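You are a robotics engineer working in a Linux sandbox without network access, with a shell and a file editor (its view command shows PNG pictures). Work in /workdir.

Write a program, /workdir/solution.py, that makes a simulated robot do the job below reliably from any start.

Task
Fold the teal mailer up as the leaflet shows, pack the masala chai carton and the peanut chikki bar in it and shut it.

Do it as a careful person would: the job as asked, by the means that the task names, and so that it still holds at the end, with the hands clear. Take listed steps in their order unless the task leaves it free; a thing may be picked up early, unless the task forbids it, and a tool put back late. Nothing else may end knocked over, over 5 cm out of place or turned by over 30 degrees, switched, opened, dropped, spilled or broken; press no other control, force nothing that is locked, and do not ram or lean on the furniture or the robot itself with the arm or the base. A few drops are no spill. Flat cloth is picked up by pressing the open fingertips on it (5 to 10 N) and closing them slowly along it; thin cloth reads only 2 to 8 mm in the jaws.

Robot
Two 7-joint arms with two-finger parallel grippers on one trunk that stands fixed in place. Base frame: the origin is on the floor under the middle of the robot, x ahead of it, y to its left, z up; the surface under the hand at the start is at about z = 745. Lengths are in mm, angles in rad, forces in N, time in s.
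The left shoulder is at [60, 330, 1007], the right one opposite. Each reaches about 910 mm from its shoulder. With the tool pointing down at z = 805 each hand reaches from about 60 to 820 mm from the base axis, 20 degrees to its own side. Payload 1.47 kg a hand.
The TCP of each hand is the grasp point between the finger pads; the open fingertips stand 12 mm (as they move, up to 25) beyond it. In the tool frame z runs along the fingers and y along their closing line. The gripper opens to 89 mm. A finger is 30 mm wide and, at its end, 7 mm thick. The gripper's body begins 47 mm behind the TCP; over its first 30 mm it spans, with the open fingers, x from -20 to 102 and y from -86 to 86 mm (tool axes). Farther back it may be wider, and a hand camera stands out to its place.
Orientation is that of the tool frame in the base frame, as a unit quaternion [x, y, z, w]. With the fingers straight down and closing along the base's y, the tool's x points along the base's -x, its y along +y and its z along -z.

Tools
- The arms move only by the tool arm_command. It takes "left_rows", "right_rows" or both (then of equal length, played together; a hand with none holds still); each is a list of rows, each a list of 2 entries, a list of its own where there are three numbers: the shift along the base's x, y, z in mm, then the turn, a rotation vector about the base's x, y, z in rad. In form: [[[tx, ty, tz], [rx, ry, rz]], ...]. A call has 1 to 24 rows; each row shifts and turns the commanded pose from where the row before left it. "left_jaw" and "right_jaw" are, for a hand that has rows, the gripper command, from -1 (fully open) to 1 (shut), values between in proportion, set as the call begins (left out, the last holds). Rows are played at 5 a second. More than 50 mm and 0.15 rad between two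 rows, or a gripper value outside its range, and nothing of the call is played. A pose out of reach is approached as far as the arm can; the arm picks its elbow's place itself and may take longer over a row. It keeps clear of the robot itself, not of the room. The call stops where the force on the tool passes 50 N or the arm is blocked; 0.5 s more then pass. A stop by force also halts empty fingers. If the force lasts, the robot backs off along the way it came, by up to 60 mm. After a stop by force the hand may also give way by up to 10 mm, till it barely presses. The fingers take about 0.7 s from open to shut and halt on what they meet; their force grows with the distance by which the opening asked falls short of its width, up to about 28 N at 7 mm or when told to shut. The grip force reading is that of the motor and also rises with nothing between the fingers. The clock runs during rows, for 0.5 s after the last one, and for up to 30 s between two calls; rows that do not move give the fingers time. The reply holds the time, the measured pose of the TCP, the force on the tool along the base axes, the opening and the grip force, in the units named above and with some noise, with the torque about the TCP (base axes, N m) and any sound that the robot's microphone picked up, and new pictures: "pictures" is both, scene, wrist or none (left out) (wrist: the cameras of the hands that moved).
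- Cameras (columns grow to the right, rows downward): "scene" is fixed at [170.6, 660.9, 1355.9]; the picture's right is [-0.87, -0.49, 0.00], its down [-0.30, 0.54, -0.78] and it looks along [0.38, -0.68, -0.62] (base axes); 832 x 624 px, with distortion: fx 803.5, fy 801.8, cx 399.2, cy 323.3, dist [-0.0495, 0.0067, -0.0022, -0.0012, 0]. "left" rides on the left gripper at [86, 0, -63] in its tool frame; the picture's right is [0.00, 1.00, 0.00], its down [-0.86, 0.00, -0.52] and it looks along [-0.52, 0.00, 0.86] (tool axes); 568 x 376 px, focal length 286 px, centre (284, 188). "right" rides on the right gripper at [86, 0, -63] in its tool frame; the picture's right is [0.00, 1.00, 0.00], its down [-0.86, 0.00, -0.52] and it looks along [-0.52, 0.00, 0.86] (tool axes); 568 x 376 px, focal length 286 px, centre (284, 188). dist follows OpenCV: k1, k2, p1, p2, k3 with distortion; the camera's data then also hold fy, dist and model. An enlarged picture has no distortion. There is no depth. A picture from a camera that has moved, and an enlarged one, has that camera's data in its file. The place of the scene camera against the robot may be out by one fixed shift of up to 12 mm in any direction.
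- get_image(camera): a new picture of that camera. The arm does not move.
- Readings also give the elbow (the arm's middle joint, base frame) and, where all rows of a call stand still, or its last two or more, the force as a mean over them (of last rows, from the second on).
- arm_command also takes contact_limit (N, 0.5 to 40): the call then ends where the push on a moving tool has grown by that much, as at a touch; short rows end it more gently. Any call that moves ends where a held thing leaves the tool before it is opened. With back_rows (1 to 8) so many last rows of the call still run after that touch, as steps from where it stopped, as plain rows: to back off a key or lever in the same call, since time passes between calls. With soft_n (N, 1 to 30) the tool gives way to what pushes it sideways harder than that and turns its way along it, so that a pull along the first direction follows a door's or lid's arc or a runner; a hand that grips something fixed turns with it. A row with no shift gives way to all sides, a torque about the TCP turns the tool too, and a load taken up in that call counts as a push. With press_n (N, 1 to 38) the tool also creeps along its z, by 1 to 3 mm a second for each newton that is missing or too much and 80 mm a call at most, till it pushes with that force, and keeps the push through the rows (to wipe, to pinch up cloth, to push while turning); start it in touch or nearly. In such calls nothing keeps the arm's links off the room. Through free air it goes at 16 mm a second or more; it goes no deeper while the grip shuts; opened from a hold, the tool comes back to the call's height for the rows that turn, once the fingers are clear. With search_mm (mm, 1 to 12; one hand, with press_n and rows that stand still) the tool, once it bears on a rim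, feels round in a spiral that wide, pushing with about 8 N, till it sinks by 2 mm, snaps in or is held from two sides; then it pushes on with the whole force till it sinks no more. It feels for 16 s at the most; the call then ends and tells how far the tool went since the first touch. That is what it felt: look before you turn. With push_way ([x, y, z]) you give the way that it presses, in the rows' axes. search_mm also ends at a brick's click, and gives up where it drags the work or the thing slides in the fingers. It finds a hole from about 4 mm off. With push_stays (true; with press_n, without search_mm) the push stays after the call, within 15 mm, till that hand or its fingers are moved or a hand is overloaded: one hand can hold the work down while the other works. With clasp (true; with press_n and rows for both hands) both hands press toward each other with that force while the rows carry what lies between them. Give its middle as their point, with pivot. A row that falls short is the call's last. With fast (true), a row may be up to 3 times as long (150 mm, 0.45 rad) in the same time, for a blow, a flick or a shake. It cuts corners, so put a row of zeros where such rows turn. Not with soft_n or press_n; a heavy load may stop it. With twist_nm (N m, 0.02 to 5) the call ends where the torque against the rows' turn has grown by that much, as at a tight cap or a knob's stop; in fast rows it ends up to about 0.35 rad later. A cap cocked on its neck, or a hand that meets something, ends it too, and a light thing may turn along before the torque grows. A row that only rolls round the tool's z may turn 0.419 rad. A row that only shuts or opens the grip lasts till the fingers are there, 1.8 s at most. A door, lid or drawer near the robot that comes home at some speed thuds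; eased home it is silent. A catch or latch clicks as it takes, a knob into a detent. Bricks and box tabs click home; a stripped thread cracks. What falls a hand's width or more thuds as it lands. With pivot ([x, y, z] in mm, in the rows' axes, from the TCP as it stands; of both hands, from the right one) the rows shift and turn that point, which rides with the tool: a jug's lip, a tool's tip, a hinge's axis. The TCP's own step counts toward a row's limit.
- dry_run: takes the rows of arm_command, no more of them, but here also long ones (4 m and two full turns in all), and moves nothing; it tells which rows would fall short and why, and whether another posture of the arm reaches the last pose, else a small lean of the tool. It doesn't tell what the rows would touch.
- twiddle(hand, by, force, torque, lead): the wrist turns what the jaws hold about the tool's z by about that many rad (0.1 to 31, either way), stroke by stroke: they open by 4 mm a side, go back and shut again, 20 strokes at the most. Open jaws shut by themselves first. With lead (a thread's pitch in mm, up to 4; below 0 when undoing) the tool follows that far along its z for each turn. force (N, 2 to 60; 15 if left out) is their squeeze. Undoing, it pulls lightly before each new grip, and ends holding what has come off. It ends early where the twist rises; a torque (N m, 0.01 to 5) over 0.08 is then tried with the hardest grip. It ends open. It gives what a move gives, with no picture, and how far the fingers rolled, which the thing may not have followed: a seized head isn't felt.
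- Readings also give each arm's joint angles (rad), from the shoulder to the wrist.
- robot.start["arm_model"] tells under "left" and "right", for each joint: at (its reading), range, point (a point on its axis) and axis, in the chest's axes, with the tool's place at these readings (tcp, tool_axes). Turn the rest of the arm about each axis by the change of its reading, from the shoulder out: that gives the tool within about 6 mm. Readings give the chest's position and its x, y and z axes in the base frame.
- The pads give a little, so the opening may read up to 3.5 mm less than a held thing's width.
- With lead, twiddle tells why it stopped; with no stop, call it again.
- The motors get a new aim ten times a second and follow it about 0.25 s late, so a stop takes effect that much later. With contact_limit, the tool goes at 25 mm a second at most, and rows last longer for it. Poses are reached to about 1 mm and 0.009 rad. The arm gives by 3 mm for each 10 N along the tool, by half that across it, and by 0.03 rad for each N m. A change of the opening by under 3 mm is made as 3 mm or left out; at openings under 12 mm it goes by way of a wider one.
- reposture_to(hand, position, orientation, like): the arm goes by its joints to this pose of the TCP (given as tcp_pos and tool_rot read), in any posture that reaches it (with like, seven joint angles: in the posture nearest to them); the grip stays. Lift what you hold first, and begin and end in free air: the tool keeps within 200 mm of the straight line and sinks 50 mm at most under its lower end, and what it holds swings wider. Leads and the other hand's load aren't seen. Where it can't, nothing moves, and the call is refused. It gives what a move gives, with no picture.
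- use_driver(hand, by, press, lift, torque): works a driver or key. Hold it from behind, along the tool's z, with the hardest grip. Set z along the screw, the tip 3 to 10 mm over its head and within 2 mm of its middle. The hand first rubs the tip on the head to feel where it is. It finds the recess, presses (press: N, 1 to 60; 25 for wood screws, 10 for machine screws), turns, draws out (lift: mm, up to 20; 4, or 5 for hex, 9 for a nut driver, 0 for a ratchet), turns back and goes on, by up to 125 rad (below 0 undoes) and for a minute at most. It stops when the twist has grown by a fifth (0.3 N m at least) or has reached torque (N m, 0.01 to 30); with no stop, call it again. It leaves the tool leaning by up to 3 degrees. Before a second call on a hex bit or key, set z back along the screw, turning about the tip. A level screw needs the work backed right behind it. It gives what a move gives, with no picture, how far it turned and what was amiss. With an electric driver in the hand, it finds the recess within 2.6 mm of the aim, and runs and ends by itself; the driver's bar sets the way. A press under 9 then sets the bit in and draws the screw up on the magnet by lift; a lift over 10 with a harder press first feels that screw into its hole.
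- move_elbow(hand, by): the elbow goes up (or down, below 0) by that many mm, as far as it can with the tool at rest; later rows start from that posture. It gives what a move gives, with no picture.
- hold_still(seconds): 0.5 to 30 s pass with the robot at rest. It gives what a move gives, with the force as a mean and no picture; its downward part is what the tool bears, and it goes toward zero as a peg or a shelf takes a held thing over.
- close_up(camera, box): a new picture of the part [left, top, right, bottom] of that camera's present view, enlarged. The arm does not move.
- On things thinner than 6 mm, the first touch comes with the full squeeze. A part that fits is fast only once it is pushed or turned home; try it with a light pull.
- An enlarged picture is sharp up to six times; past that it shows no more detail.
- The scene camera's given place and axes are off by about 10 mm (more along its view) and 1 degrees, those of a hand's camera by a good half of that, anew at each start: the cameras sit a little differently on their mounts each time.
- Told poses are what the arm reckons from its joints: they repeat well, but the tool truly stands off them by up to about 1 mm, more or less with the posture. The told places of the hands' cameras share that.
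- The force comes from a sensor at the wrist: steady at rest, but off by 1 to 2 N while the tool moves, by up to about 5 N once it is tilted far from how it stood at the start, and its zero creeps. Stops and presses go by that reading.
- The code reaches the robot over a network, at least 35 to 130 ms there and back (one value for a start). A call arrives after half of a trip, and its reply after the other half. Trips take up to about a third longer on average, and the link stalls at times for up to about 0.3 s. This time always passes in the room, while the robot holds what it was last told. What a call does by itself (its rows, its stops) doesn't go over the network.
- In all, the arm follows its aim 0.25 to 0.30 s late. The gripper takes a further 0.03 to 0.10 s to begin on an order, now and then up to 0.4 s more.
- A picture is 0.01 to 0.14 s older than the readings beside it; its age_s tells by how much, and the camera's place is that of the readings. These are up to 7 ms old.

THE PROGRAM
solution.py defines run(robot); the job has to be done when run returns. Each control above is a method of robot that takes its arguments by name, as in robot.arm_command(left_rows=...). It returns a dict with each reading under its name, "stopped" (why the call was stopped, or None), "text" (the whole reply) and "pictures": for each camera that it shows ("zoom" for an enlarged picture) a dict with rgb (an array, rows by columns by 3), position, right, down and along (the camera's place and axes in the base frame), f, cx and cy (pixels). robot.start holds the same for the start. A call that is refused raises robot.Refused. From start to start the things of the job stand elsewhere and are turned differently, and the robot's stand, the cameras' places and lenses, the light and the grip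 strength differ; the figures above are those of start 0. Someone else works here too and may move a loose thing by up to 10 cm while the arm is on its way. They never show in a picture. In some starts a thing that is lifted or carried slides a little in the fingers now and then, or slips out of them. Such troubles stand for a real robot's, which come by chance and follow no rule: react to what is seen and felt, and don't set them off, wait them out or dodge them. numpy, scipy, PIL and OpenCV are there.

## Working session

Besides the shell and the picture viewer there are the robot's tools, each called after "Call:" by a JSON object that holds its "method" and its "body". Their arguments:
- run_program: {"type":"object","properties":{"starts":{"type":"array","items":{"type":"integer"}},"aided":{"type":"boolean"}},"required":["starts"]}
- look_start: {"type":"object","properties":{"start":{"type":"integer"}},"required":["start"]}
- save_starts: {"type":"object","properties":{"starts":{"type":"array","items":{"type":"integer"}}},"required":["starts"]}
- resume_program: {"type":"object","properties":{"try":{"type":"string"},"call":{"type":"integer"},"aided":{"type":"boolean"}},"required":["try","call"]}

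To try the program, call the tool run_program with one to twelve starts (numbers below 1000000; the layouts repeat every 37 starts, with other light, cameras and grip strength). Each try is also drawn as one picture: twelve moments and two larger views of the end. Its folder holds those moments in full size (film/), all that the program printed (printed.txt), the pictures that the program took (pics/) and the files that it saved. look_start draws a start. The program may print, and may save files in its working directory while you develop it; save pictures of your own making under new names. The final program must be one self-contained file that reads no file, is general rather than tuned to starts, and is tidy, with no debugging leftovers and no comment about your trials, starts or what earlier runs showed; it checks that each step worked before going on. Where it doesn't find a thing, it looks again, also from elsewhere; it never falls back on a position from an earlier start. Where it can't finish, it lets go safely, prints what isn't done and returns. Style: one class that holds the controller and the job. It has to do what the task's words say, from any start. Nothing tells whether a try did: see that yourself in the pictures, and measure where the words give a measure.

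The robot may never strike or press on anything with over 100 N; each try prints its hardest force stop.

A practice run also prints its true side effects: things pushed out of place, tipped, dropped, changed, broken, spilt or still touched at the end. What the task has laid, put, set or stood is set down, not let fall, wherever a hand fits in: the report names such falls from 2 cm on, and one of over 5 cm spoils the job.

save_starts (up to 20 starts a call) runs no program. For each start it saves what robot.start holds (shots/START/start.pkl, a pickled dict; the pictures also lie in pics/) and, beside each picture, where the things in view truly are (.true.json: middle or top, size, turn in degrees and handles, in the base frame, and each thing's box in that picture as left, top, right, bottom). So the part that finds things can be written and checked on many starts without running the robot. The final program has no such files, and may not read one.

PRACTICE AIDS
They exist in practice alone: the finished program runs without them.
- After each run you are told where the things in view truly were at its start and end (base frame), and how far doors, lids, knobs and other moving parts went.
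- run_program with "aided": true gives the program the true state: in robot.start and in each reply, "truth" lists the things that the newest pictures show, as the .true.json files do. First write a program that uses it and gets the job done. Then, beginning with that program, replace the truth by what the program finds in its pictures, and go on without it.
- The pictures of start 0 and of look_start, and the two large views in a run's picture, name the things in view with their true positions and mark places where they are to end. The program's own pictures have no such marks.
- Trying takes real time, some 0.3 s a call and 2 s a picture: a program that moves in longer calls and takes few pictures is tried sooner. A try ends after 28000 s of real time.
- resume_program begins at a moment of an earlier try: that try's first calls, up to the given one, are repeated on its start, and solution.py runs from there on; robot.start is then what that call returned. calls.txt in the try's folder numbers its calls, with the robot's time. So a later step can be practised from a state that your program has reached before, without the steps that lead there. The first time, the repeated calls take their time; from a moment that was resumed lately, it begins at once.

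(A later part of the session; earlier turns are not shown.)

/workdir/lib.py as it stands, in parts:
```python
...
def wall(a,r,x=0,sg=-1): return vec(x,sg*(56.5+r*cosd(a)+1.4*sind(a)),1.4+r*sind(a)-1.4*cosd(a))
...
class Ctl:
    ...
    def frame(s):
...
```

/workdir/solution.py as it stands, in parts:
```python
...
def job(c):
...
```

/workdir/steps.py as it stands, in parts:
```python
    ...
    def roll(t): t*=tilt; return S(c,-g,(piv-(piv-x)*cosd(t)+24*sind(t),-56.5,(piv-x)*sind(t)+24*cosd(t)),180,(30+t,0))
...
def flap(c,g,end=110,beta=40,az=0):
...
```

View /workdir/v/a.png

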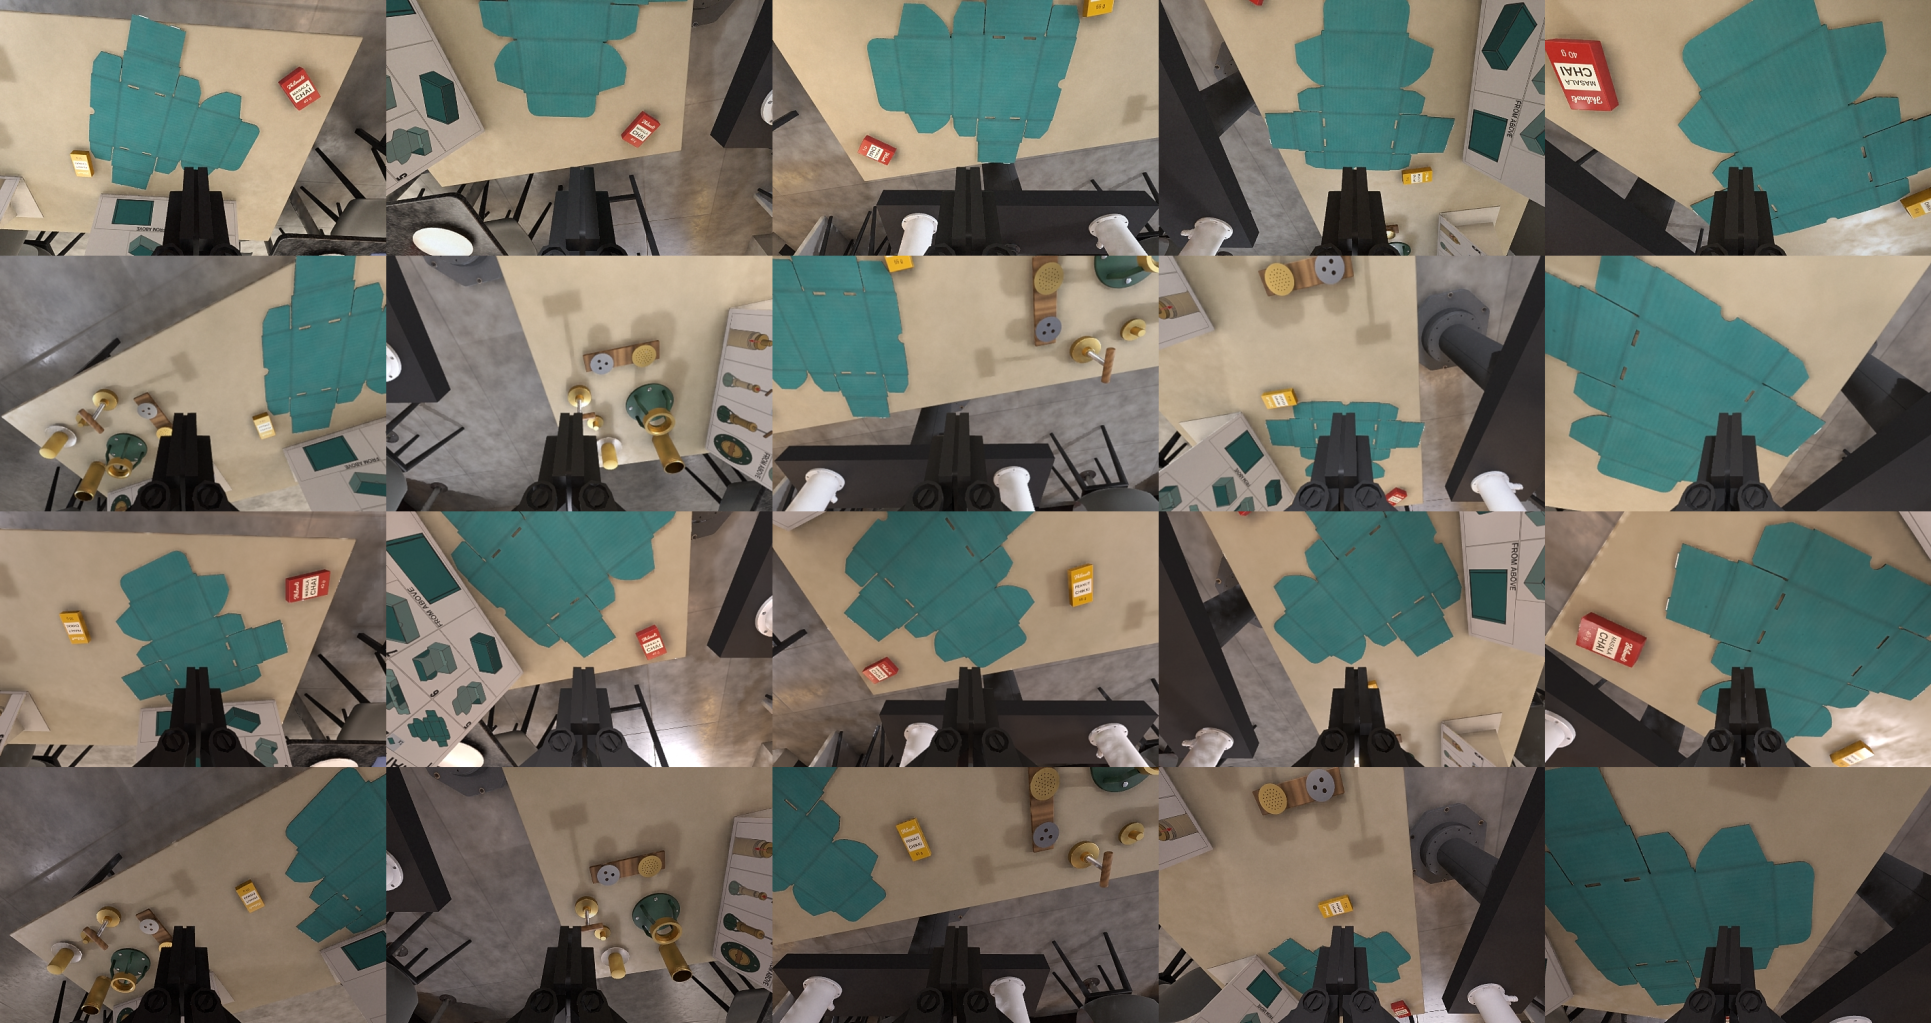

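```bash
cd /workdir; for r in 046 048 049; do sed -n '/^def job/,$p' runs/${r}_start11/solution.py; done; grep -v '^   !' runs/048_start11/printed.txt | cut -c1-200 | head -30; grep -h '!' runs/04[6-9]*/printed.txt | sort | uniq -c
```

```text
def job(c):
    c.w={L:0,R:0}; c.look(R); c.frame(); g=1
    back2(c,g); c.look(R); c.frame()
    c.lift(L,30); path(c,-1,((180,0,110),135,(30,0))); middle(c,-1)
    ear(c,g,1); ear(c,g,-1)
    c.lift(HAND[-g],30); path(c,-g,((150,-3,110),180,(30,0)),((190,0,110),270,(25,0)))
    path(c,g,((150,-3,110),225,(25,0))); c.look(HAND[g]); c.frame(); middle(c,g,55)
    ear(c,-g,1); ear(c,-g,-1)
    c.lift(HAND[g],30); path(c,g,((110,-3,100),180,(30,0))); c.look(HAND[g]); c.frame(); grip(c,g); upright(c,-g)
    side(c,-g)
    ungrip(c,g); path(c,g,((180,-20,120),225,(30,0)),((220,0,110),270,(35,0)),w=0)
    path(c,-g,((110,-40,120),225,(20,0))); c.look(HAND[-g]); c.frame(); grip(c,-g)
    side(c,g,95,11)
    ungrip(c,-g); path(c,-g,((170,-30,150),200,(15,0))); path(c,g,((200,-20,150),250)); c.look(); c.say('end')
    pack(c,-1,'masala chai carton',24); pack(c,1,'peanut chikki bar',35)
def job(c):
    c.w={L:0,R:0}; c.look(L); c.frame(); g=1
    ear(c,g,1); c.look(L); c.frame(); ear(c,g,-1)
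    c.lift(HAND[-g],30); path(c,-g,((150,-3,110),180,(30,0)),((190,0,110),270,(25,0)))
    path(c,g,((150,-3,110),225,(25,0))); c.look(HAND[g]); c.frame(); middle(c,g,55)
    ear(c,-g,1); c.look(R); c.frame(); ear(c,-g,-1)
    c.lift(HAND[g],30); path(c,g,((110,-3,100),180,(30,0))); c.look(HAND[g]); c.frame(); grip(c,g); upright(c,-g)
    side(c,-g)
    ungrip(c,g); path(c,g,((180,-20,120),225,(30,0)),((220,0,110),270,(35,0)),w=0)
    path(c,-g,((110,-40,120),225,(20,0))); c.look(HAND[-g]); c.frame(); grip(c,-g)
    side(c,g,95,11)
    ungrip(c,-g); path(c,-g,((170,-30,150),200,(15,0))); path(c,g,((200,-20,150),250)); c.look(); c.say('end')
    pack(c,-1,'masala chai carton',24); pack(c,1,'peanut chikki bar',35)
def job(c):
    c.w={L:46,R:0}; c.look(R); c.frame(); g=1
    lock(c,-g)
    ungrip(c,g); path(c,g,((180,-20,120),225,(30,0)),((220,0,110),270,(35,0)),w=0)
    path(c,-g,((110,-40,120),225,(20,0))); c.look(HAND[-g]); c.frame(); grip(c,-g)
    side(c,g,95,11)
    ungrip(c,-g); path(c,-g,((170,-30,150),200,(15,0))); path(c,g,((200,-20,150),250)); c.look(); c.say('end')
    pack(c,-1,'masala chai carton',24); pack(c,1,'peanut chikki bar',35)
ear t=105.0 r:[59.1 30.8  8.9] F[ 0.5 -1.   0.3] w0.0 | B=82 F=84 lbe=-14 lfe=-10 rbe=153 rfe=-10 rw=-1 | [-3.6  2.7] 1 
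rel t=107.2 r:[151.7  -0.5  85.2] F[ 0.2  0.1 -0.1] w0.0 | B=82 F=84 lbe=-14 lfe=-10 rbe=87 rfe=-10 rw=-1 | [-3.6  2.7] 1 
ear t=117.1 r:[ 60.  -30.6  10.2] F[ 0.3  0.8 -0.1] w0.0 | B=82 F=82 lbe=-14 lfe=-10 rbe=87 rfe=164 | [-0.2  0.6] 0 
rel t=119.5 r:[151.   -0.5  84.6] F[-0.2 -0.  -0.1] w0.0 | B=82 F=81 lbe=-14 lfe=-10 rbe=87 rfe=94 rw=-1 | [-0.2  0.6] 0 
hold t=131.4 r:[57.  -3.7  2.6] F[ 2.5 -3.6 31.1] w0.0 | B=82 F=81 lbe=-14 lfe=-10 rbe=87 rfe=89 rw=-1 | [ 0.2 -0.3] 0 
ear t=142.9 l:[-58.1  30.1  11. ] F[ 0.2 -1.   0.6] w0.0 | B=80 F=81 lbe=162 lfe=-10 rbe=87 rfe=89 | [ 0.2 -0.3] 0 
rel t=145.0 l:[-150.3   -0.9   86.8] F[-0.5 -1.   0.3] w0.0 | B=80 F=81 lbe=93 lfe=-10 rbe=87 rfe=89 | [0.  0.7] 0 
ear t=154.4 l:[-57.7 -30.2  11.2] F[0.1 0.3 0.8] w0.0 | B=80 F=82 lbe=93 lfe=162 rbe=87 rfe=89 | [0.2 0.4] 0 
rel t=156.5 l:[-149.4   -0.    86.1] F[ 0.2 -0.4  0.9] w0.0 | B=80 F=81 lbe=93 lfe=93 rbe=87 rfe=89 | [0.2 0.4] 0 
grip t=162.6 r:[ 44.3 -56.4  23.8] F[-0.3 -0.2 -0.4] w2.9 | B=80 F=90 lbe=93 lfe=93 rbe=87 rfe=89 | [ 1.2 -0.7] -1 
push t=166.4 l:[-99.7  57.4 131.8] F[-0.3  0.4  1.4] w0.0 | B=92 F=91 lbe=93 lfe=93 lw=3 lid=4 rbe=87 rfe=89 rw=-1 | [-0.3 -0. ] 1 1
upright t=168.8 l:[-214.5    0.8  111.2] F[-0.3 -1.   0.3] w0.0 | B=87 F=90 lbe=93 lfe=93 lid=1 rbe=87 rfe=89 rw=-1 | [0.4 1.2] 0 
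rolled t=170.7 l:[-237.1   -2.5   28.8] F[-0.2 -1.1  0.5] w0.0 | B=86 F=84 lbe=93 lfe=93 lid=1 rbe=87 rfe=89 rI=2 rw=-1 rO=5 | [ 3.8 -0.1] 0 11
under t=172.9 l:[-198.5   -3.1   42.8] F[-0.8 -1.6 -0.1] w0.0 | B=86 F=89 lbe=93 lfe=93 lI=8 lO=22 lid=1 rbe=87 rfe=89 rI=1 rw=-1 rO=1 | [1.4 1.4] 0 1
75 t=175.0 l:[-127.2   -3.1  108.8] F[-0.7 -0.6  0.5] w0.0 | B=86 F=89 lbe=93 lfe=93 lI=6 lO=71 lid=1 rbe=87 rfe=89 rI=1 rw=-1 rO=1 | [1.6 0.4] 0 1
open t=176.0 l:[-119.8   -2.7  111.9] F[-0.7 -1.   0.9] w45.6 | B=86 F=89 lbe=93 lfe=93 lI=6 lO=74 lid=1 rbe=87 rfe=89 rI=1 rw=-1 rO=1 | [1.6 0.4] 0 1
over t=179.2 l:[-48.   -2.9  67.6] F[ 0.2 -0.8  2.9] w46.0 | B=86 F=90 lbe=93 lfe=93 lI=12 lO=90 lid=1 rbe=87 rfe=89 rI=1 rw=-1 rO=1 | [ 1.9 -0.5] 0 
down t=180.6 l:[-45.7  -3.   40.4] F[ 0.6 -0.2  3. ] w46.0 | B=86 F=90 lbe=93 lfe=93 lI=29 lO=90 lid=1 rbe=87 rfe=89 rI=1 rw=-1 rO=1 | [ 1.9 -0.5] 0 
w38 t=181.9 l:[-75.6  -2.7  31.5] F[1.  0.4 3. ] w37.9 | B=86 F=90 lbe=92 lfe=93 lI=42 lO=90 lid=1 rbe=87 rfe=89 rI=1 rw=-1 rO=1 | [ 1.9 -0.5] 0 
w30 t=183.2 l:[-79.5  -2.9  25.3] F[2.  0.1 1. ] w30.4 | B=86 F=89 lbe=91 lfe=91 lI=54 lO=90 lid=1 rbe=87 rfe=89 rI=1 rw=-1 rO=1 | [ 0.9 -0.8] 0 1
w22 t=184.4 l:[-82.6  -2.7  25.1] F[ 3.3 -0.   0.6] w22.8 | B=86 F=89 lbe=89 lfe=89 lI=63 lO=89 lid=1 rbe=87 rfe=89 rI=1 rw=-1 rO=1 | [0.7 0.2] 0 1
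lean t=186.5 l:[-79.7  18.5  31.9] F[  4.8 -10.8  11.9] w21.6 | B=86 F=89 lbe=89 lfe=89 lI=73 lO=89 lid=1 rbe=87 rfe=89 rI=1 rw=-1 rO=1 | [4.6 9.4] -3 
press t=188.4 l:[-79.8  18.6  31.9] F[  5.7 -10.2  11.5] w21.6 | B=86 F=88 lbe=89 lfe=89 lI=73 lO=89 lid=1 rbe=87 rfe=89 rI=1 rw=-1 rO=1 | [4.6 9.4] -3 
shut t=189.9 l:[-81.   19.4  33. ] F[ 2.6 -9.4 10.1] w17.2 | B=86 F=88 lbe=89 lfe=90 lI=92 lO=89 lid=1 rbe=87 rfe=89 rI=1 rw=-1 rO=1 | [4.6 9.4] -3 1
open t=191.6 l:[-83.9  24.2  27.1] F[ 3.1 -1.8  8.5] w19.6 | B=86 F=89 lbe=89 lfe=89 lI=87 lO=89 lid=1 rbe=87 rfe=89 rI=1 rw=-1 rO=1 | [0.7 0.2] 0 
press t=194.2 l:[-82.9  24.6  20.5] F[-2.7 -7.8 34.6] w20.4 | B=86 F=90 lbe=89 lfe=90 lI=88 lO=89 lid=1 rbe=87 rfe=89 rI=1 rw=-1 rO=1 | [1.6 0.4] 0 
STOP t=194.2 l:[-82.9  24.6  20.5] F[-2.7 -7.8 34.6] w20.4 | B=86 F=90 lbe=89 lfe=90 lw=1 lO=89 lT=80 lid=1 rbe=87 rfe=89 rw=-1 rO=1 | [1.6 0.4] 0 
STOP t=194.2 r:[ 43.7 -56.2  23.3] F[-4.1  2.  -4.8] w2.9 | B=86 F=90 lbe=89 lfe=90 lw=1 lO=89 lT=80 lid=1 rbe=87 rfe=89 rw=-1 rO=1 | [1.6 0.4] 0 
      2    ! ['heard: click, click']
      1    ! ['stopped in row 6 (right hand): the force on the tool passed its limit at 50 N (the readings are from after the stop); the commanded pose is now the measured one']
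```

```bash
mkdir -p /workdir/src; cd /workdir/src; cat > 1head.py <<'EOF'
"""Fold a roll-end tuck-top mailer, pack two things in it and shut it.

One hand holds the card while the other folds it. A hand is named by its sign g
(+1 right, -1 left). Waypoints are written for the right hand in the mailer's frame
(origin under the middle of its floor, X to the right, Y toward the lid) and are
mirrored for the left one. A hand's pose is [x, y, z, azimuth of its camera, lean
toward x, lean toward y]. Lengths are in mm, angles in degrees, forces in N.
"""
import cv2
import numpy as np
from scipy.ndimage import distance_transform_edt
from scipy.optimize import minimize
from scipy.spatial.transform import Rotation

HAND = {1: "right", -1: "left"}
TABLE_Z = 745.0
FULL_OPEN = 88.9
UP = np.array([0.0, 0.0, 1.0])
STILL = (np.zeros(3), np.zeros(3))

# Spots on the shut fingertips (tool x, y): away from the camera, toward it, outer face.
HEEL, TOE, PAD = (-14.7, 0), (14.7, 0), (0, 4)

# Width, length and height of what is packed, and its place along the mailer's X.
GOODS = {"masala chai carton": ((50, 80, 20), -24), "peanut chikki bar": ((42, 80, 17), 35)}

HALF_CARD = 1.4
BLANK_MIDDLE = 60j


def mirrored(half):
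    return half + [(-x, y) for x, y in half[::-1]]


def blank_panels():
    """Each panel of the flat blank: its parent, a point and the axis of its crease, its outline."""
    ear = [(90, 59.5), (142, 59.5), (142, 103), (117, 116), (90, 118)]
    panels = {
        "floor": (None, None, None, mirrored([(93.4, -56.5), (93.4, 56.5)])),
        "front": ("floor", (0, -56.5), (-1, 0), mirrored([(90, -56.5), (90, -119.5), (11, -119.5), (6, -110)])),
        "back": ("floor", (0, 56.5), (1, 0), mirrored([(90, 56.5), (90, 119.8)])),
        "lid": ("back", (0, 119.8), (1, 0), mirrored([(82.3, 119.8), (82.3, 229.4)])),
        "flap": ("lid", (0, 229.4), (1, 0),
                 mirrored([(76.5, 229.4), (76.5, 265), (73.8, 275), (66.5, 282.3), (56.5, 285)])),
    }
    for g in HAND:
        sided = {
            "front ear": ("front", 90, [(x, -y) for x, y in ear]),
            "back ear": ("back", 90, ear),
            "outer": ("floor", 93.4, [(93.4, -56.5), (156.3, -56.5), (156.3, 56.5), (93.4, 56.5)]),
            "top": (("outer", g), 156.3, [(156.3, -56.5), (163.1, -56.5), (163.1, 56.5), (156.3, 56.5)]),
            "inner": (("top", g), 163.1, [(163.1, -52.5), (223.5, -50.5), (223.5, 50.5), (163.1, 52.5)]),
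            "wing": ("lid", 82.3, [(82.3, 122.5), (92, 123.3), (102, 130), (112, 138), (127, 158),
                                   (135.5, 169.5), (135.5, 203.5), (82.3, 222.5)]),
        }
        for name, (parent, crease, outline) in sided.items():
            panels[name, g] = (parent, (g * crease, 0), (0, -g), [(g * x, y) for x, y in outline])
    return panels


PANELS = blank_panels()


def vec(*values):
    return np.array(values, float)


def sind(a):
    return np.sin(np.radians(a))


def cosd(a):
    return np.cos(np.radians(a))


def cis(a):
    return np.exp(1j * np.radians(a))


def wrap(a):
    return (a + 180) % 360 - 180


def turn(x, y, z):
    """Rotation matrix of a rotation vector in degrees."""
    return cv2.Rodrigues(np.radians(vec(x, y, z)))[0]


def raised(places, z):
    """Points in space from places in the plane, given as complex numbers."""
    return np.stack(np.broadcast_arrays(np.real(places), np.imag(places), z), -1)


def tool_axes(azimuth, lean_x, lean_y):
    return turn(-lean_y, lean_x, 0) @ turn(0, 0, azimuth) @ np.diag([1.0, -1, -1])


def tool_angles(axes, near):
    """Azimuth and lean of a tool with these axes; of all equal azimuths the one next to near."""
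    up = -axes[:, 2]
    slant = np.hypot(*up[:2])
    lean = up[:2] / max(slant, 1e-9) * np.degrees(np.arctan2(slant, up[2]))
    x = turn(-lean[1], lean[0], 0).T @ axes[:, 0]
    return np.r_[near + wrap(np.degrees(np.arctan2(x[1], x[0])) - near), lean]


def tip_length(opening):
    """How far the fingertips stand beyond the TCP; the fingers swing on links of 55 mm."""
    return np.sqrt(55 ** 2 - (opening / 2 - 9) ** 2) - 29.9


def on_wall(end, angle, up, x):
    """Point on the outside of the front (end -1) or back (end +1) wall."""
    return vec(x, end * (56.5 + up * cosd(angle) + HALF_CARD * sind(angle)),
               HALF_CARD + up * sind(angle) - HALF_CARD * cosd(angle))


def on_lid(lid, along, flap=0, beyond=0, off=HALF_CARD):
    """Y and z of a point on the outside of the lid or, beyond its end, of the tuck flap."""
    return vec(56.5 - along * sind(lid) - beyond * sind(lid + flap) + off * cosd(lid + flap),
               64.7 + along * cosd(lid) + beyond * cosd(lid + flap) + off * sind(lid + flap))


def on_flap(lid, flap, beyond, off=HALF_CARD):
    return on_lid(lid, 109.6, flap, beyond, off)


def rim_points(outline, spacing):
    """Evenly spread points on an outline and their outward normals, as complex numbers."""
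    corners = np.array([complex(*p) for p in outline])
    sides = np.roll(corners, -1) - corners
    outward = -1j * np.sign((corners.conj() * sides).imag.sum())
    points = []
    for corner, side in zip(corners, sides):
        count = max(1, round(abs(side) / spacing))
        points += [(corner + side * (i + 0.5) / count, outward * side / abs(side)) for i in range(count)]
    return np.array(points).T


def both_faces(places):
    return np.vstack([raised(places, 0), raised(places, 2 * HALF_CARD)])


def sample(image, pixels):
    """Values of an image at a table of pixels; zero outside it."""
    return cv2.remap(image, np.clip(pixels, -9, 9999).astype(np.float32), None, cv2.INTER_LINEAR)


RIMS = {name: rim_points(panel[3], 6) for name, panel in PANELS.items()}
CORNERS = {name: both_faces(np.array([complex(*p) for p in panel[3]])) for name, panel in PANELS.items()}


class MailerJob:
    """The controller and the job."""

    def __init__(self, robot):
        self.robot = robot
        self.reading = dict(robot.start)
        self.arm_model = robot.start["arm_model"]
        self.place = vec(0, 0, -90)  # x, y and turn of the mailer
        self.folds = {name: 0.0 for name in PANELS}
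        self.mount = {g: np.zeros(6) for g in HAND}  # shift and turn of each camera on its mount
        self.opening = {g: self.read(g, "opening") for g in HAND}
        self.aim = {g: self.measured(g) for g in HAND}
        self.aim_unsure = {g: False for g in HAND}
        self.holds = {}  # how each hand holds the mailer, if it does
        self.goods = {}  # where the things to pack were last seen
        self.clicks = 0

EOF
cat > 3vision.py <<'EOF'
    # ------------------------------------------------------------------ pictures

    def snap(self, g):
        """A picture from a hand's camera, with maps of what is teal and what the robot hides."""
        picture = self.robot.get_image(camera=HAND[g])["pictures"][HAND[g]]
        return self.view(g, picture)

    def view(self, g, picture):
        rgb = cv2.GaussianBlur(picture["rgb"].astype(np.float32), (0, 0), 0.8)
        view = dict(picture, g=g, rgb=rgb, axes=np.array([picture[k] for k in ("right", "down", "along")]))
        clear = np.ones(rgb.shape[:2], np.float32)
        for centre, radius in self.robot_balls(g):
            ray = self.to_camera(view, centre)
            if ray[2] > 1.2 * radius:
                size = view["f"] * radius / ray[2] * min(1.5, np.linalg.norm(ray) / ray[2])
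                cv2.circle(clear, self.project(view, centre).astype(int).tolist(), int(size), 0, -1)
        green = rgb[..., 1] - rgb[..., 0]
        teal = green > 0.13 * (rgb[..., 1] + rgb[..., 0]) + 4
        view.update(clear=clear, green=green, teal=np.where(teal, np.float32(1), -clear))
        return view

    def robot_balls(self, viewer):
        """Balls that cover the viewer's fingers and the other hand with its forearm."""
        balls = []
        for g in HAND:
            pose, half = self.measured(g), max(0, self.read(g, "opening")) / 2
            axes = tool_axes(*pose[3:])
            tip = pose[:3] + axes[:, 2] * tip_length(2 * half)
            parts = [(x, side * (half + y), z, r) for side in (1, -1) for x in (-8, 8)
                     for y, z, r in ((2, 5, 11), (3, 18, 13), (8, 35, 18), (20, 55, 26))]
            if g != viewer:
                parts += [(0, 35, 85, 36), (0, -35, 85, 36), (86, 0, 100, 32), (45, 0, 110, 30)]
                parts += [(0, 0, z, 52) for z in range(110, 300, 30)]
                balls += [(p, 65) for p in np.linspace(tip - 290 * axes[:, 2], self.read(g, "elbow"), 9)]
            balls += [(tip + axes @ vec(x, y, -z), r) for x, y, z, r in parts]
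        return balls

    def to_camera(self, view, points):
        mount = self.mount[view["g"]]
        return ((points - view["position"]) @ view["axes"].T - mount[:3]) @ turn(*mount[3:])

    def project(self, view, points):
        rays = self.to_camera(view, points)
        return view["f"] * rays[..., :2] / np.maximum(rays[..., 2:], 5) + [view["cx"] - 0.5, view["cy"] - 0.5]

    def from_above(self, view, image, grid, height=0):
        """An image of a view, laid on a level grid of places at that height over the table."""
        return sample(image, self.project(view, raised(grid, TABLE_Z + height)))

    # ------------------------------------------------------------------ seeing the mailer

    def to_base(self, points):
        return np.asarray(points, float) @ turn(0, 0, self.place[2]).T + vec(*self.place[:2], TABLE_Z)

    def to_mailer(self, points):
        return (points - vec(*self.place[:2], TABLE_Z)) @ turn(0, 0, self.place[2])

    def folded(self, points):
        """Where points of the flat blank's panels are now, in the base frame."""
        frames = {"floor": (turn(0, 0, self.place[2]), vec(*self.place[:2], TABLE_Z))}
        for name, (parent, crease, axis, _) in PANELS.items():
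            if parent:
                axes, origin = frames[parent]
                bent = axes @ turn(axis[0] * self.folds[name], axis[1] * self.folds[name], 0)
                frames[name] = bent, origin + (axes - bent) @ vec(*crease, HALF_CARD)
        return [points[name] @ axes.T + origin for name, (axes, origin) in frames.items()]

    def rim(self, margin=0):
        return np.vstack(self.folded({name: both_faces(p + margin * n) for name, (p, n) in RIMS.items()}))

    def silhouette(self, view):
        mask = np.zeros(view["teal"].shape, np.float32)
        for corners in self.folded(CORNERS):
            for face in np.split(self.project(view, corners), 2):
                cv2.fillPoly(mask, [np.round(8 * face).astype(np.int32)], 1, shift=3)
        return mask

    def match_edges(self, view, reach):
        """Rim points on the expected silhouette, their normals in the picture and where the teal
        really ends along these; then how many points were looked for."""
        pixels = self.project(view, self.rim())
        ahead = self.folded({name: both_faces(p + 1j * n) for name, (p, n) in RIMS.items()})
        normals = (self.project(view, np.vstack(ahead)) - pixels) @ [[0, 1], [-1, 0]]
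        normals /= np.linalg.norm(normals, axis=1, keepdims=True) + 1e-9

        def across(image, steps):
            return sample(image, pixels[:, None] + np.asarray(steps)[:, None] * normals[:, None])

        sides = across(self.silhouette(view), [-5, -3, -1.4, 1.4, 3, 5])
        behind, before = sides[:, :3].max(1) > 0.4, sides[:, 3:].max(1) > 0.4
        normals[before] *= -1
        sought = (behind != before) & (across(view["clear"], [-4, 4]).min(1) > 0.99)
        steps = np.arange(-reach - 3, reach + 4)
        teal, green = across(view["teal"], steps), across(view["green"], steps)
        ends = (teal[:, 1:-5] > 0.5) & (teal[:, 5:-1] < -0.9)
        drop = green[:, :-2] - green[:, 2:]
        strength = ends * drop[:, 2:-2] / (1 + (steps[3:-3] / reach) ** 2)
        found = np.flatnonzero(sought & (strength.max(1) > 0))
        window = strength[found].argmax(1)[:, None] + np.arange(5)
        weights = np.maximum(drop[found[:, None], window], 0) ** 2
        offsets = (weights * steps[window + 1]).sum(1) / weights.sum(1)
        return found, normals[found], (pixels * normals).sum(1)[found] + offsets, sought.sum()

    def fit(self, views, calibrate=False):
        """Fit the mailer's place and folds (and the cameras' mounts) to its outline in the views.
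        Tells whether the outline was found and fixes the place."""
        names = [name for name in PANELS if self.folds[name]]
        slack = [5 if name in ("front", "back", "lid", "flap") or name[0] == "wing" else 3 for name in names]
        slack = np.r_[30, 30, 10, slack, [5, 5, 5, 0.6, 0.6, 0.6] * 2 * calibrate]
        prior = np.r_[self.place, [self.folds[name] for name in names], self.mount[1], self.mount[-1]]

        def misses(change, matches):
            state = prior.copy()
            state[:len(slack)] += change * slack
            self.place, self.mount = state[:3], {1: state[-12:-6], -1: state[-6:]}
            self.folds.update(zip(names, state[3:]))
            rim = self.rim()
            return np.concatenate([(self.project(view, rim[found]) * normals).sum(1) - ends
                                   for view, (found, normals, ends, _) in zip(views, matches)])

        change, unit = np.zeros(len(slack)), np.eye(len(slack))
        for reach in (24, 16, 10, 6, 4, 3):
            matches = [self.match_edges(view, reach) for view in views]
            miss = misses(change, matches)
            slopes = np.array([misses(change + 1e-3 * e, matches) - miss for e in unit]).T / 1e-3
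            step = np.zeros(len(slack))
            for _ in range(5):
                weights = 0.25 / (1 + ((miss + slopes @ step) / (reach / 4)) ** 2)
                information = slopes.T * weights @ slopes + unit
                step = -np.linalg.solve(information, slopes.T @ (weights * miss) + change)
            change += step
            miss = misses(change, matches)
        self.agreement = (abs(miss) < 1.5).sum() / max(60, sum(match[3] for match in matches))
        self.doubt = (np.sqrt(np.diag(np.linalg.inv(information))) * slack)[:3]
        return self.agreement > 0.6 and self.doubt.max() < 1.5

    def search(self, views, turns):
        """Set the mailer's place to where on the table, at one of these turns, most of it is teal."""
        cell, border, layer = 5, 60, 15
        grid = np.arange(0, 1150, cell)[:, None] + 1j * np.arange(-800, 800, cell)
        points = self.to_mailer(self.rim(-4))[::3]
        levels = np.round(points[:, 2] / layer).astype(int)
        teal = {level: sum(self.from_above(view, view["teal"], grid, level * layer) for view in views)
                for level in set(levels)}
        inner = grid[border:-border, border:-border]
        best = -np.inf
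        for angle in turns:
            cells = np.round(points @ turn(0, 0, angle).T / cell).astype(int) + border
            score = sum(teal[level][i:i + inner.shape[0], j:j + inner.shape[1]]
                        for level, (i, j, _) in zip(levels, cells))
            if score.max() > best:
                best, spot = score.max(), inner.flat[score.argmax()]
                self.place = vec(spot.real, spot.imag, angle)

    def scan_fold(self, views, name):
        """Set a fold to the angle that explains the views best; in doubt it stays as expected."""
        expected, scores = self.folds[name], {}
        for angle in [expected, *range(-5, 130, 8)]:
            self.folds[name] = angle
            scores[angle] = sum((self.silhouette(view) * view["teal"]).sum() for view in views)
            scores[angle] -= 6 * min(abs(angle - expected), 25)
        self.folds[name] = max(scores, key=scores.get)

EOF
cat > /workdir/t1.py <<'EOF'
import pickle,sys,time,types
exec(open('src/1head.py').read()+open('src/3vision.py').read()+'''
    def read(s,g,k): return np.array(s.reading[HAND[g]+'_'+k])
    def measured(s,g): return np.r_[s.read(g,'tcp_pos'),tool_angles(Rotation.from_quat(s.read(g,'tool_rot')).as_matrix(),0)]
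''')
np.set_printoptions(precision=2,suppress=True,linewidth=200)
def draw(j,v):
    im=v['rgb'].copy(); im[v['clear']<.5]*=np.float32([1,.5,.5]); im[v['clear']<.5]+=[60,0,0]
    f,n,e,_=j.match_edges(v,3); p=j.project(v,j.rim())[f]; d=e-(p*n).sum(1)
    s=j.silhouette(v); im[(cv2.dilate(s,None)-s)>0]=(255,0,255)
    for q,x in zip(p,d): cv2.circle(im,np.round(q).astype(int).tolist(),1,(255,255,0) if abs(x)<1 else (255,0,0),-1)
    return np.clip(im,0,255).astype(np.uint8)
res={}
for s in (5,6,9,10):
    out,T=pickle.load(open(f'runs/055_start{s}/survey.pkl','rb'))
    j=MailerJob(types.SimpleNamespace(start=out[0])); V=[]
    for o in out:
        j.reading=o; V+=[j.view(g,o['pictures'][HAND[g]]) for g in HAND]
    t=time.time(); j.search(V[:8],range(0,360,4)); print(j.place,time.time()-t)
    for n in (8,10):
        j.mount={g:np.zeros(6) for g in HAND}
        t=time.time(); ok=j.fit(V[:n],True); print(s,ok,j.agreement,j.doubt,j.place,T['teal mailer']['centre'],T['teal mailer']['yaw'],j.mount,time.time()-t)
    for v in V:
        f,n,e,_=j.match_edges(v,3); p=j.project(v,j.rim())[f]; d=e-(p*n).sum(1); sc=((j.project(v,j.rim(1))[f]-p)*n).sum(1)
        for i,x in zip(f,d/sc): res.setdefault(i,[]).append(x)
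cv2.imwrite('v/a.png',np.vstack([np.hstack([draw(j,v) for v in V[k::2][::2]]) for k in (0,1)])[...,::-1])
P=j.to_mailer(j.rim()); print(np.median(sum(res.values(),[])))
print([(*P[i,:2].round().astype(int).tolist(),round(float(np.median(x)),1)) for i,x in sorted(res.items()) if len(x)>8 and abs(np.median(x))>.6 and P[i,2]>1 and P[i,0]>0])
EOF
cd /workdir; python3 t1.py
```

```text
[580.  85.   0.] 0.33858799934387207
5 True 0.9780334728033473 [0.17 0.13 0.06] [576.66  82.36  -1.66] [576.0, 81.0, 746.0] -2.0 {1: array([ 3.69,  2.3 ,  2.03,  0.38, -0.15,  0.48]), -1: array([-1.73, -4.16,  9.14,  0.48, -0.1 , -0.19])} 0.2871124744415283
5 True 0.978965819456617 [0.15 0.12 0.05] [576.55  82.39  -1.68] [576.0, 81.0, 746.0] -2.0 {1: array([ 3.75,  2.65,  2.34,  0.41, -0.15,  0.46]), -1: array([-0.57, -3.25,  9.27,  0.59, -0.22, -0.22])} 0.35111427307128906
[ 555. -170.  188.] 0.3430044651031494
6 True 0.9786350148367953 [0.16 0.14 0.08] [ 557.31 -160.59  187.1 ] [558.0, -160.0, 746.0] -173.0 {1: array([-1.41,  6.72, -4.25, -0.24,  0.42,  0.31]), -1: array([-3.94, -5.66,  8.02, -0.16,  0.29, -0.03])} 0.2895772457122803
6 True 0.9673590504451038 [0.14 0.12 0.06] [ 557.31 -160.61  187.16] [558.0, -160.0, 746.0] -173.0 {1: array([-3.1 ,  7.98, -3.67, -0.09,  0.62,  0.28]), -1: array([-5.72, -4.51,  8.48, -0.04,  0.43, -0.01])} 0.3537638187408447
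[630. 255. 128.] 0.33966875076293945
9 True 0.9738307349665924 [0.16 0.2  0.08] [630.22 252.23 128.72] [630.0, 253.0, 746.0] 129.0 {1: array([ 4.24, -2.17, -5.06,  0.01,  0.12, -0.12]), -1: array([-3.17,  1.2 , -3.29,  0.64,  0.11, -0.13])} 0.2900118827819824
9 True 0.9665750915750916 [0.14 0.17 0.07] [630.18 252.29 128.77] [630.0, 253.0, 746.0] 129.0 {1: array([ 5.05, -2.48, -4.75, -0.03,  0.04, -0.11]), -1: array([-2.3 ,  1.96, -3.15,  0.73,  0.03, -0.19])} 0.3509101867675781
[ 490. -145.   24.] 0.3374965190887451
10 True 0.9770802192326856 [0.16 0.12 0.06] [ 490.19 -144.19   22.48] [490.0, -145.0, 746.0] 23.0 {1: array([ 1.24, -4.4 ,  4.87, -0.5 , -0.55, -0.21]), -1: array([ 2.03,  0.89,  1.36,  0.15,  0.03, -0.38])} 0.2889869213104248
10 True 0.9602676704307821 [0.14 0.11 0.05] [ 490.07 -144.09   22.46] [490.0, -145.0, 746.0] 23.0 {1: array([ 1.15, -2.81,  4.78, -0.32, -0.55, -0.24]), -1: array([ 2.61, -0.47,  1.96, -0.01, -0.01, -0.37])} 0.3475949764251709
0.036084382629763184
[(10, -117, -0.7), (3, -110, -0.7), (142, -63, -1.2), (139, -104, -1.5), (135, -107, -0.9), (130, -110, -0.6), (104, -117, -0.6), (98, -117, -0.6), (93, -118, -0.6), (142, 63, -1.4), (140, 104, -1.7), (134, 107, -1.3), (130, 109, -1.1), (125, 112, -0.9), (120, 115, -0.9), (114, 116, -1.0), (109, 117, -0.8), (104, 117, -0.9), (98, 117, -0.8), (147, -56, 0.9), (153, -57, 0.6), (153, 57, 0.6), (147, 56, 0.8), (160, -56, -3.0), (160, 56, -3.1), (224, -36, 1.0), (224, -30, 0.7), (223, -24, 0.9), (224, 24, 0.9), (224, 30, 0.8), (223, 36, 0.9), (114, 140, 0.6), (118, 146, 1.3), (121, 150, 1.4), (125, 156, 1.4), (129, 161, 1.0)]
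```

```bash
cd /workdir; python3 - <<'E'
s=open('src/1head.py').read()
s=s.replace("[(90, 59.5), (142, 59.5), (142, 103), (117, 116), (90, 118)]","[(90, 59.5), (141.5, 59.5), (141.5, 101), (117, 115), (90, 117.5)]")
s=s.replace("[(156.3, -56.5), (163.1, -56.5), (163.1, 56.5), (156.3, 56.5)]","[(156.3, -53), (163.1, -53), (163.1, 53), (156.3, 53)]")
s=s.replace("(112, 138), (127, 158)","(112, 138), (124, 151)")
open('src/1head.py','w').write(s)
E
cat > src/4things.py <<'EOF'
    # ------------------------------------------------------------------ seeing the table and the goods

    def map_table(self, views):
        """Find the table's near edge, and how far each place is from anything that is not bare table."""
        centre = complex(*self.place[:2]) + cis(self.place[2]) * BLANK_MIDDLE
        bare, rise = np.zeros(TABLE_GRID.shape, bool), np.zeros(TABLE_GRID.shape, np.float32)
        for view in views:
            rgb = cv2.blur(self.from_above(view, view["rgb"], TABLE_GRID), (3, 3))
            teal = self.from_above(view, view["teal"], TABLE_GRID)
            seen = cv2.erode(np.uint8(teal < -0.99), np.ones((7, 7))) > 0
            near = seen & (abs(TABLE_GRID - centre) < 260) & (TABLE_GRID.real > centre.real - 120)
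            rise += seen * np.clip(np.gradient(rgb[..., 0] - rgb[..., 2], axis=0), -8, 8)
            if near.sum() > 2000:
                tint = rgb / (rgb.sum(2, keepdims=True) + 1)
                bare |= seen & (np.linalg.norm(tint - np.median(tint[near], 0), axis=2) < 0.022)
        along = np.arange(-350, 350, 10)
        angles, offsets = (a.ravel() for a in np.meshgrid(np.arange(-40, 40, 0.5), np.arange(-380, -90, 1.5)))
        lines = centre + cis(angles)[:, None] * (offsets[:, None] + 1j * along)
        best = on_grid(rise, lines).sum(1).argmax()
        self.edge = centre + cis(angles[best]) * offsets[best], angles[best]
        covered = np.zeros(TABLE_GRID.shape, np.uint8)
        for corners in self.folded(CORNERS):
            cv2.fillConvexPoly(covered, cv2.convexHull(np.int32(grid_pixels(corners @ [1, 1j, 0]))), 1)
        bare |= (cv2.dilate(covered, np.ones((9, 9))) > 0) | (self.inside_edge(TABLE_GRID) < 12)
        bare = cv2.morphologyEx(np.uint8(bare), cv2.MORPH_CLOSE, np.ones((9, 9)))
        self.room = np.float32(TABLE_CELL * (distance_transform_edt(bare) - distance_transform_edt(1 - bare)))

    def inside_edge(self, places):
        point, angle = self.edge
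        return ((places - point) / cis(angle)).real

    def colour_blobs(self, view, name):
        """Convex outlines of the patches that have this thing's colour, red or yellow."""
        red, green, blue = np.moveaxis(view["rgb"], 2, 0)
        if name == "masala chai carton":
            mask = (red > 1.45 * green + 8) & (green - blue < 0.25 * (red - blue))
        else:
            mask = (red > 2.1 * blue + 8) & (green - blue > 0.4 * (red - blue)) & (red > 1.05 * green)
        mask = cv2.morphologyEx(np.uint8(mask), cv2.MORPH_CLOSE, np.ones((9, 9)))
        outlines = cv2.findContours(mask, cv2.RETR_EXTERNAL, cv2.CHAIN_APPROX_SIMPLE)[0]
        hulls = [cv2.convexHull(outline)[:, 0].astype(np.float32) for outline in outlines]
        return [hull for hull in hulls if cv2.contourArea(hull) > 300]

    def find_thing(self, views, name, rest=0):
        """Middle and turn (of the short side) of a thing lying flat at that height, or None."""
        width, length, height = GOODS[name][0]
        foot = (vec(-1, 1, 1, -1) * width + 1j * vec(-1, -1, 1, 1) * length) / 2

        def misfit(spot, view, blob):
            corners = raised(complex(*spot[:2]) + cis(spot[2]) * foot, TABLE_Z + rest + vec([0], [height]))
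            hull = cv2.convexHull(np.float32(self.project(view, corners.reshape(8, 3))))
            shared = cv2.intersectConvexConvex(hull, blob)[0]
            return 1 - shared / (cv2.contourArea(hull) + cv2.contourArea(blob) - shared)

        fits = []
        for view in views:
            for blob in self.colour_blobs(view, name):
                ray = np.r_[(blob.mean(0) - [view["cx"], view["cy"]]) / view["f"], 1] @ view["axes"]
                x, y, _ = view["position"] + ray * (TABLE_Z + rest + height - view["position"][2]) / ray[2]
                if ray[2] < -0.3:
                    first = min((vec(x, y, a) for a in range(0, 180, 15)), key=lambda s: misfit(s, view, blob))
                    simplex = first + np.vstack([np.zeros(3), 6 * np.eye(3)])
                    fits.append(minimize(misfit, first, (view, blob), "Nelder-Mead",
                                         options={"initial_simplex": simplex, "xatol": 0.1}))
        best = min(fits, key=lambda result: result.fun, default=None)
        self.fits = sorted((round(f.fun, 2), f.x.round().tolist()) for f in fits)  #DEV
        return best.x if best and best.fun < 0.22 else None

EOF
python3 - <<'E'
s=open('/workdir/src/1head.py').read()
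s=s.replace("BLANK_MIDDLE = 60j\n","""BLANK_MIDDLE = 60j
TABLE_CELL = 2.5
TABLE_GRID = np.arange(100, 1150, TABLE_CELL)[:, None] + 1j * np.arange(-750, 750, TABLE_CELL)
""")
s=s.replace("RIMS = {",'''def grid_pixels(places):
    cells = (places - TABLE_GRID[0, 0]) / TABLE_CELL
    return np.stack([cells.imag, cells.real], -1)


def on_grid(image, places):
    """Values of a map of the table at these places."""
    return sample(image, grid_pixels(np.atleast_2d(places)))


RIMS = {''')
open('/workdir/src/1head.py','w').write(s)
s=open('/workdir/t1.py').read()
s=s[:s.index('res={}')].replace("open('src/3vision.py').read()","open('src/3vision.py').read()+open('src/4things.py').read()")
open('/workdir/t0.py','w').write(s)
E
cat > t1.py <<'EOF'
from t0 import *
ims=[]
for s in (5,6,9,10):
    out,T=pickle.load(open(f'runs/055_start{s}/survey.pkl','rb'))
    j=MailerJob(types.SimpleNamespace(start=out[0])); V=[]
    for o in out:
        j.reading=o; V+=[j.view(g,o['pictures'][HAND[g]]) for g in HAND]
    j.search(V[:8],range(0,360,4)); j.fit(V,True); t=time.time(); j.map_table(V); print(s,j.edge,time.time()-t,T['die rest']['yaw'])
    for n in GOODS:
        t=time.time(); print(j.find_thing(V,n),T[n]['centre'],T[n]['yaw']%180,j.fits[:9],time.time()-t)
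    im=np.zeros(TABLE_GRID.shape+(3,),np.float32)
    for v in V[:8]:
        m=j.from_above(v,v['clear'],TABLE_GRID)>.99; im[m]=j.from_above(v,v['rgb'],TABLE_GRID)[m]
    im[j.room<0]=im[j.room<0]*.6+[0,0,100]; im[abs(j.inside_edge(TABLE_GRID))<1.3]=(255,0,0); ims.append(im[::-1,::-1])
cv2.imwrite('v/a.png',np.vstack([np.hstack(ims[:2]),np.hstack(ims[2:])])[...,::-1])
EOF
python3 t1.py
```

```text
5 (np.complex128(351.444316717378+96.19790560357208j), np.float64(11.5)) 0.4308481216430664 -79.0
[397.82 399.17 147.33] [397.0, 399.0, 755.0] 147.0 [(np.float64(0.03), [398.0, 399.0, 147.0]), (np.float64(0.03), [398.0, 399.0, 148.0]), (np.float64(0.06), [397.0, 399.0, 148.0]), (np.float64(0.06), [398.0, 400.0, 147.0]), (np.float64(0.15), [398.0, 398.0, 153.0])] 0.02663445472717285
[739.72 -52.33 103.17] [741.0, -54.0, 753.0] 100.0 [(np.float64(0.08), [740.0, -52.0, 103.0]), (np.float64(0.11), [742.0, -54.0, 102.0]), (np.float64(0.25), [646.0, -656.0, 30.0]), (np.float64(0.37), [631.0, -662.0, 7.0]), (np.float64(0.44), [740.0, -52.0, 96.0]), (np.float64(0.49), [728.0, -74.0, 14.0]), (np.float64(0.61), [554.0, -447.0, 41.0]), (np.float64(0.61), [664.0, -320.0, 91.0]), (np.float64(0.68), [541.0, -452.0, -1.0])] 0.07360720634460449Traceback (most recent call last):
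  File "/workdir/t1.py", line 8, in <module>
    j.search(V[:8],range(0,360,4)); j.fit(V,True); t=time.time(); j.map_table(V); print(s,j.edge,time.time()-t,T['die rest']['yaw'])
                                                                                                               ~^^^^^^^^^^^^
KeyError: 'die rest'
```

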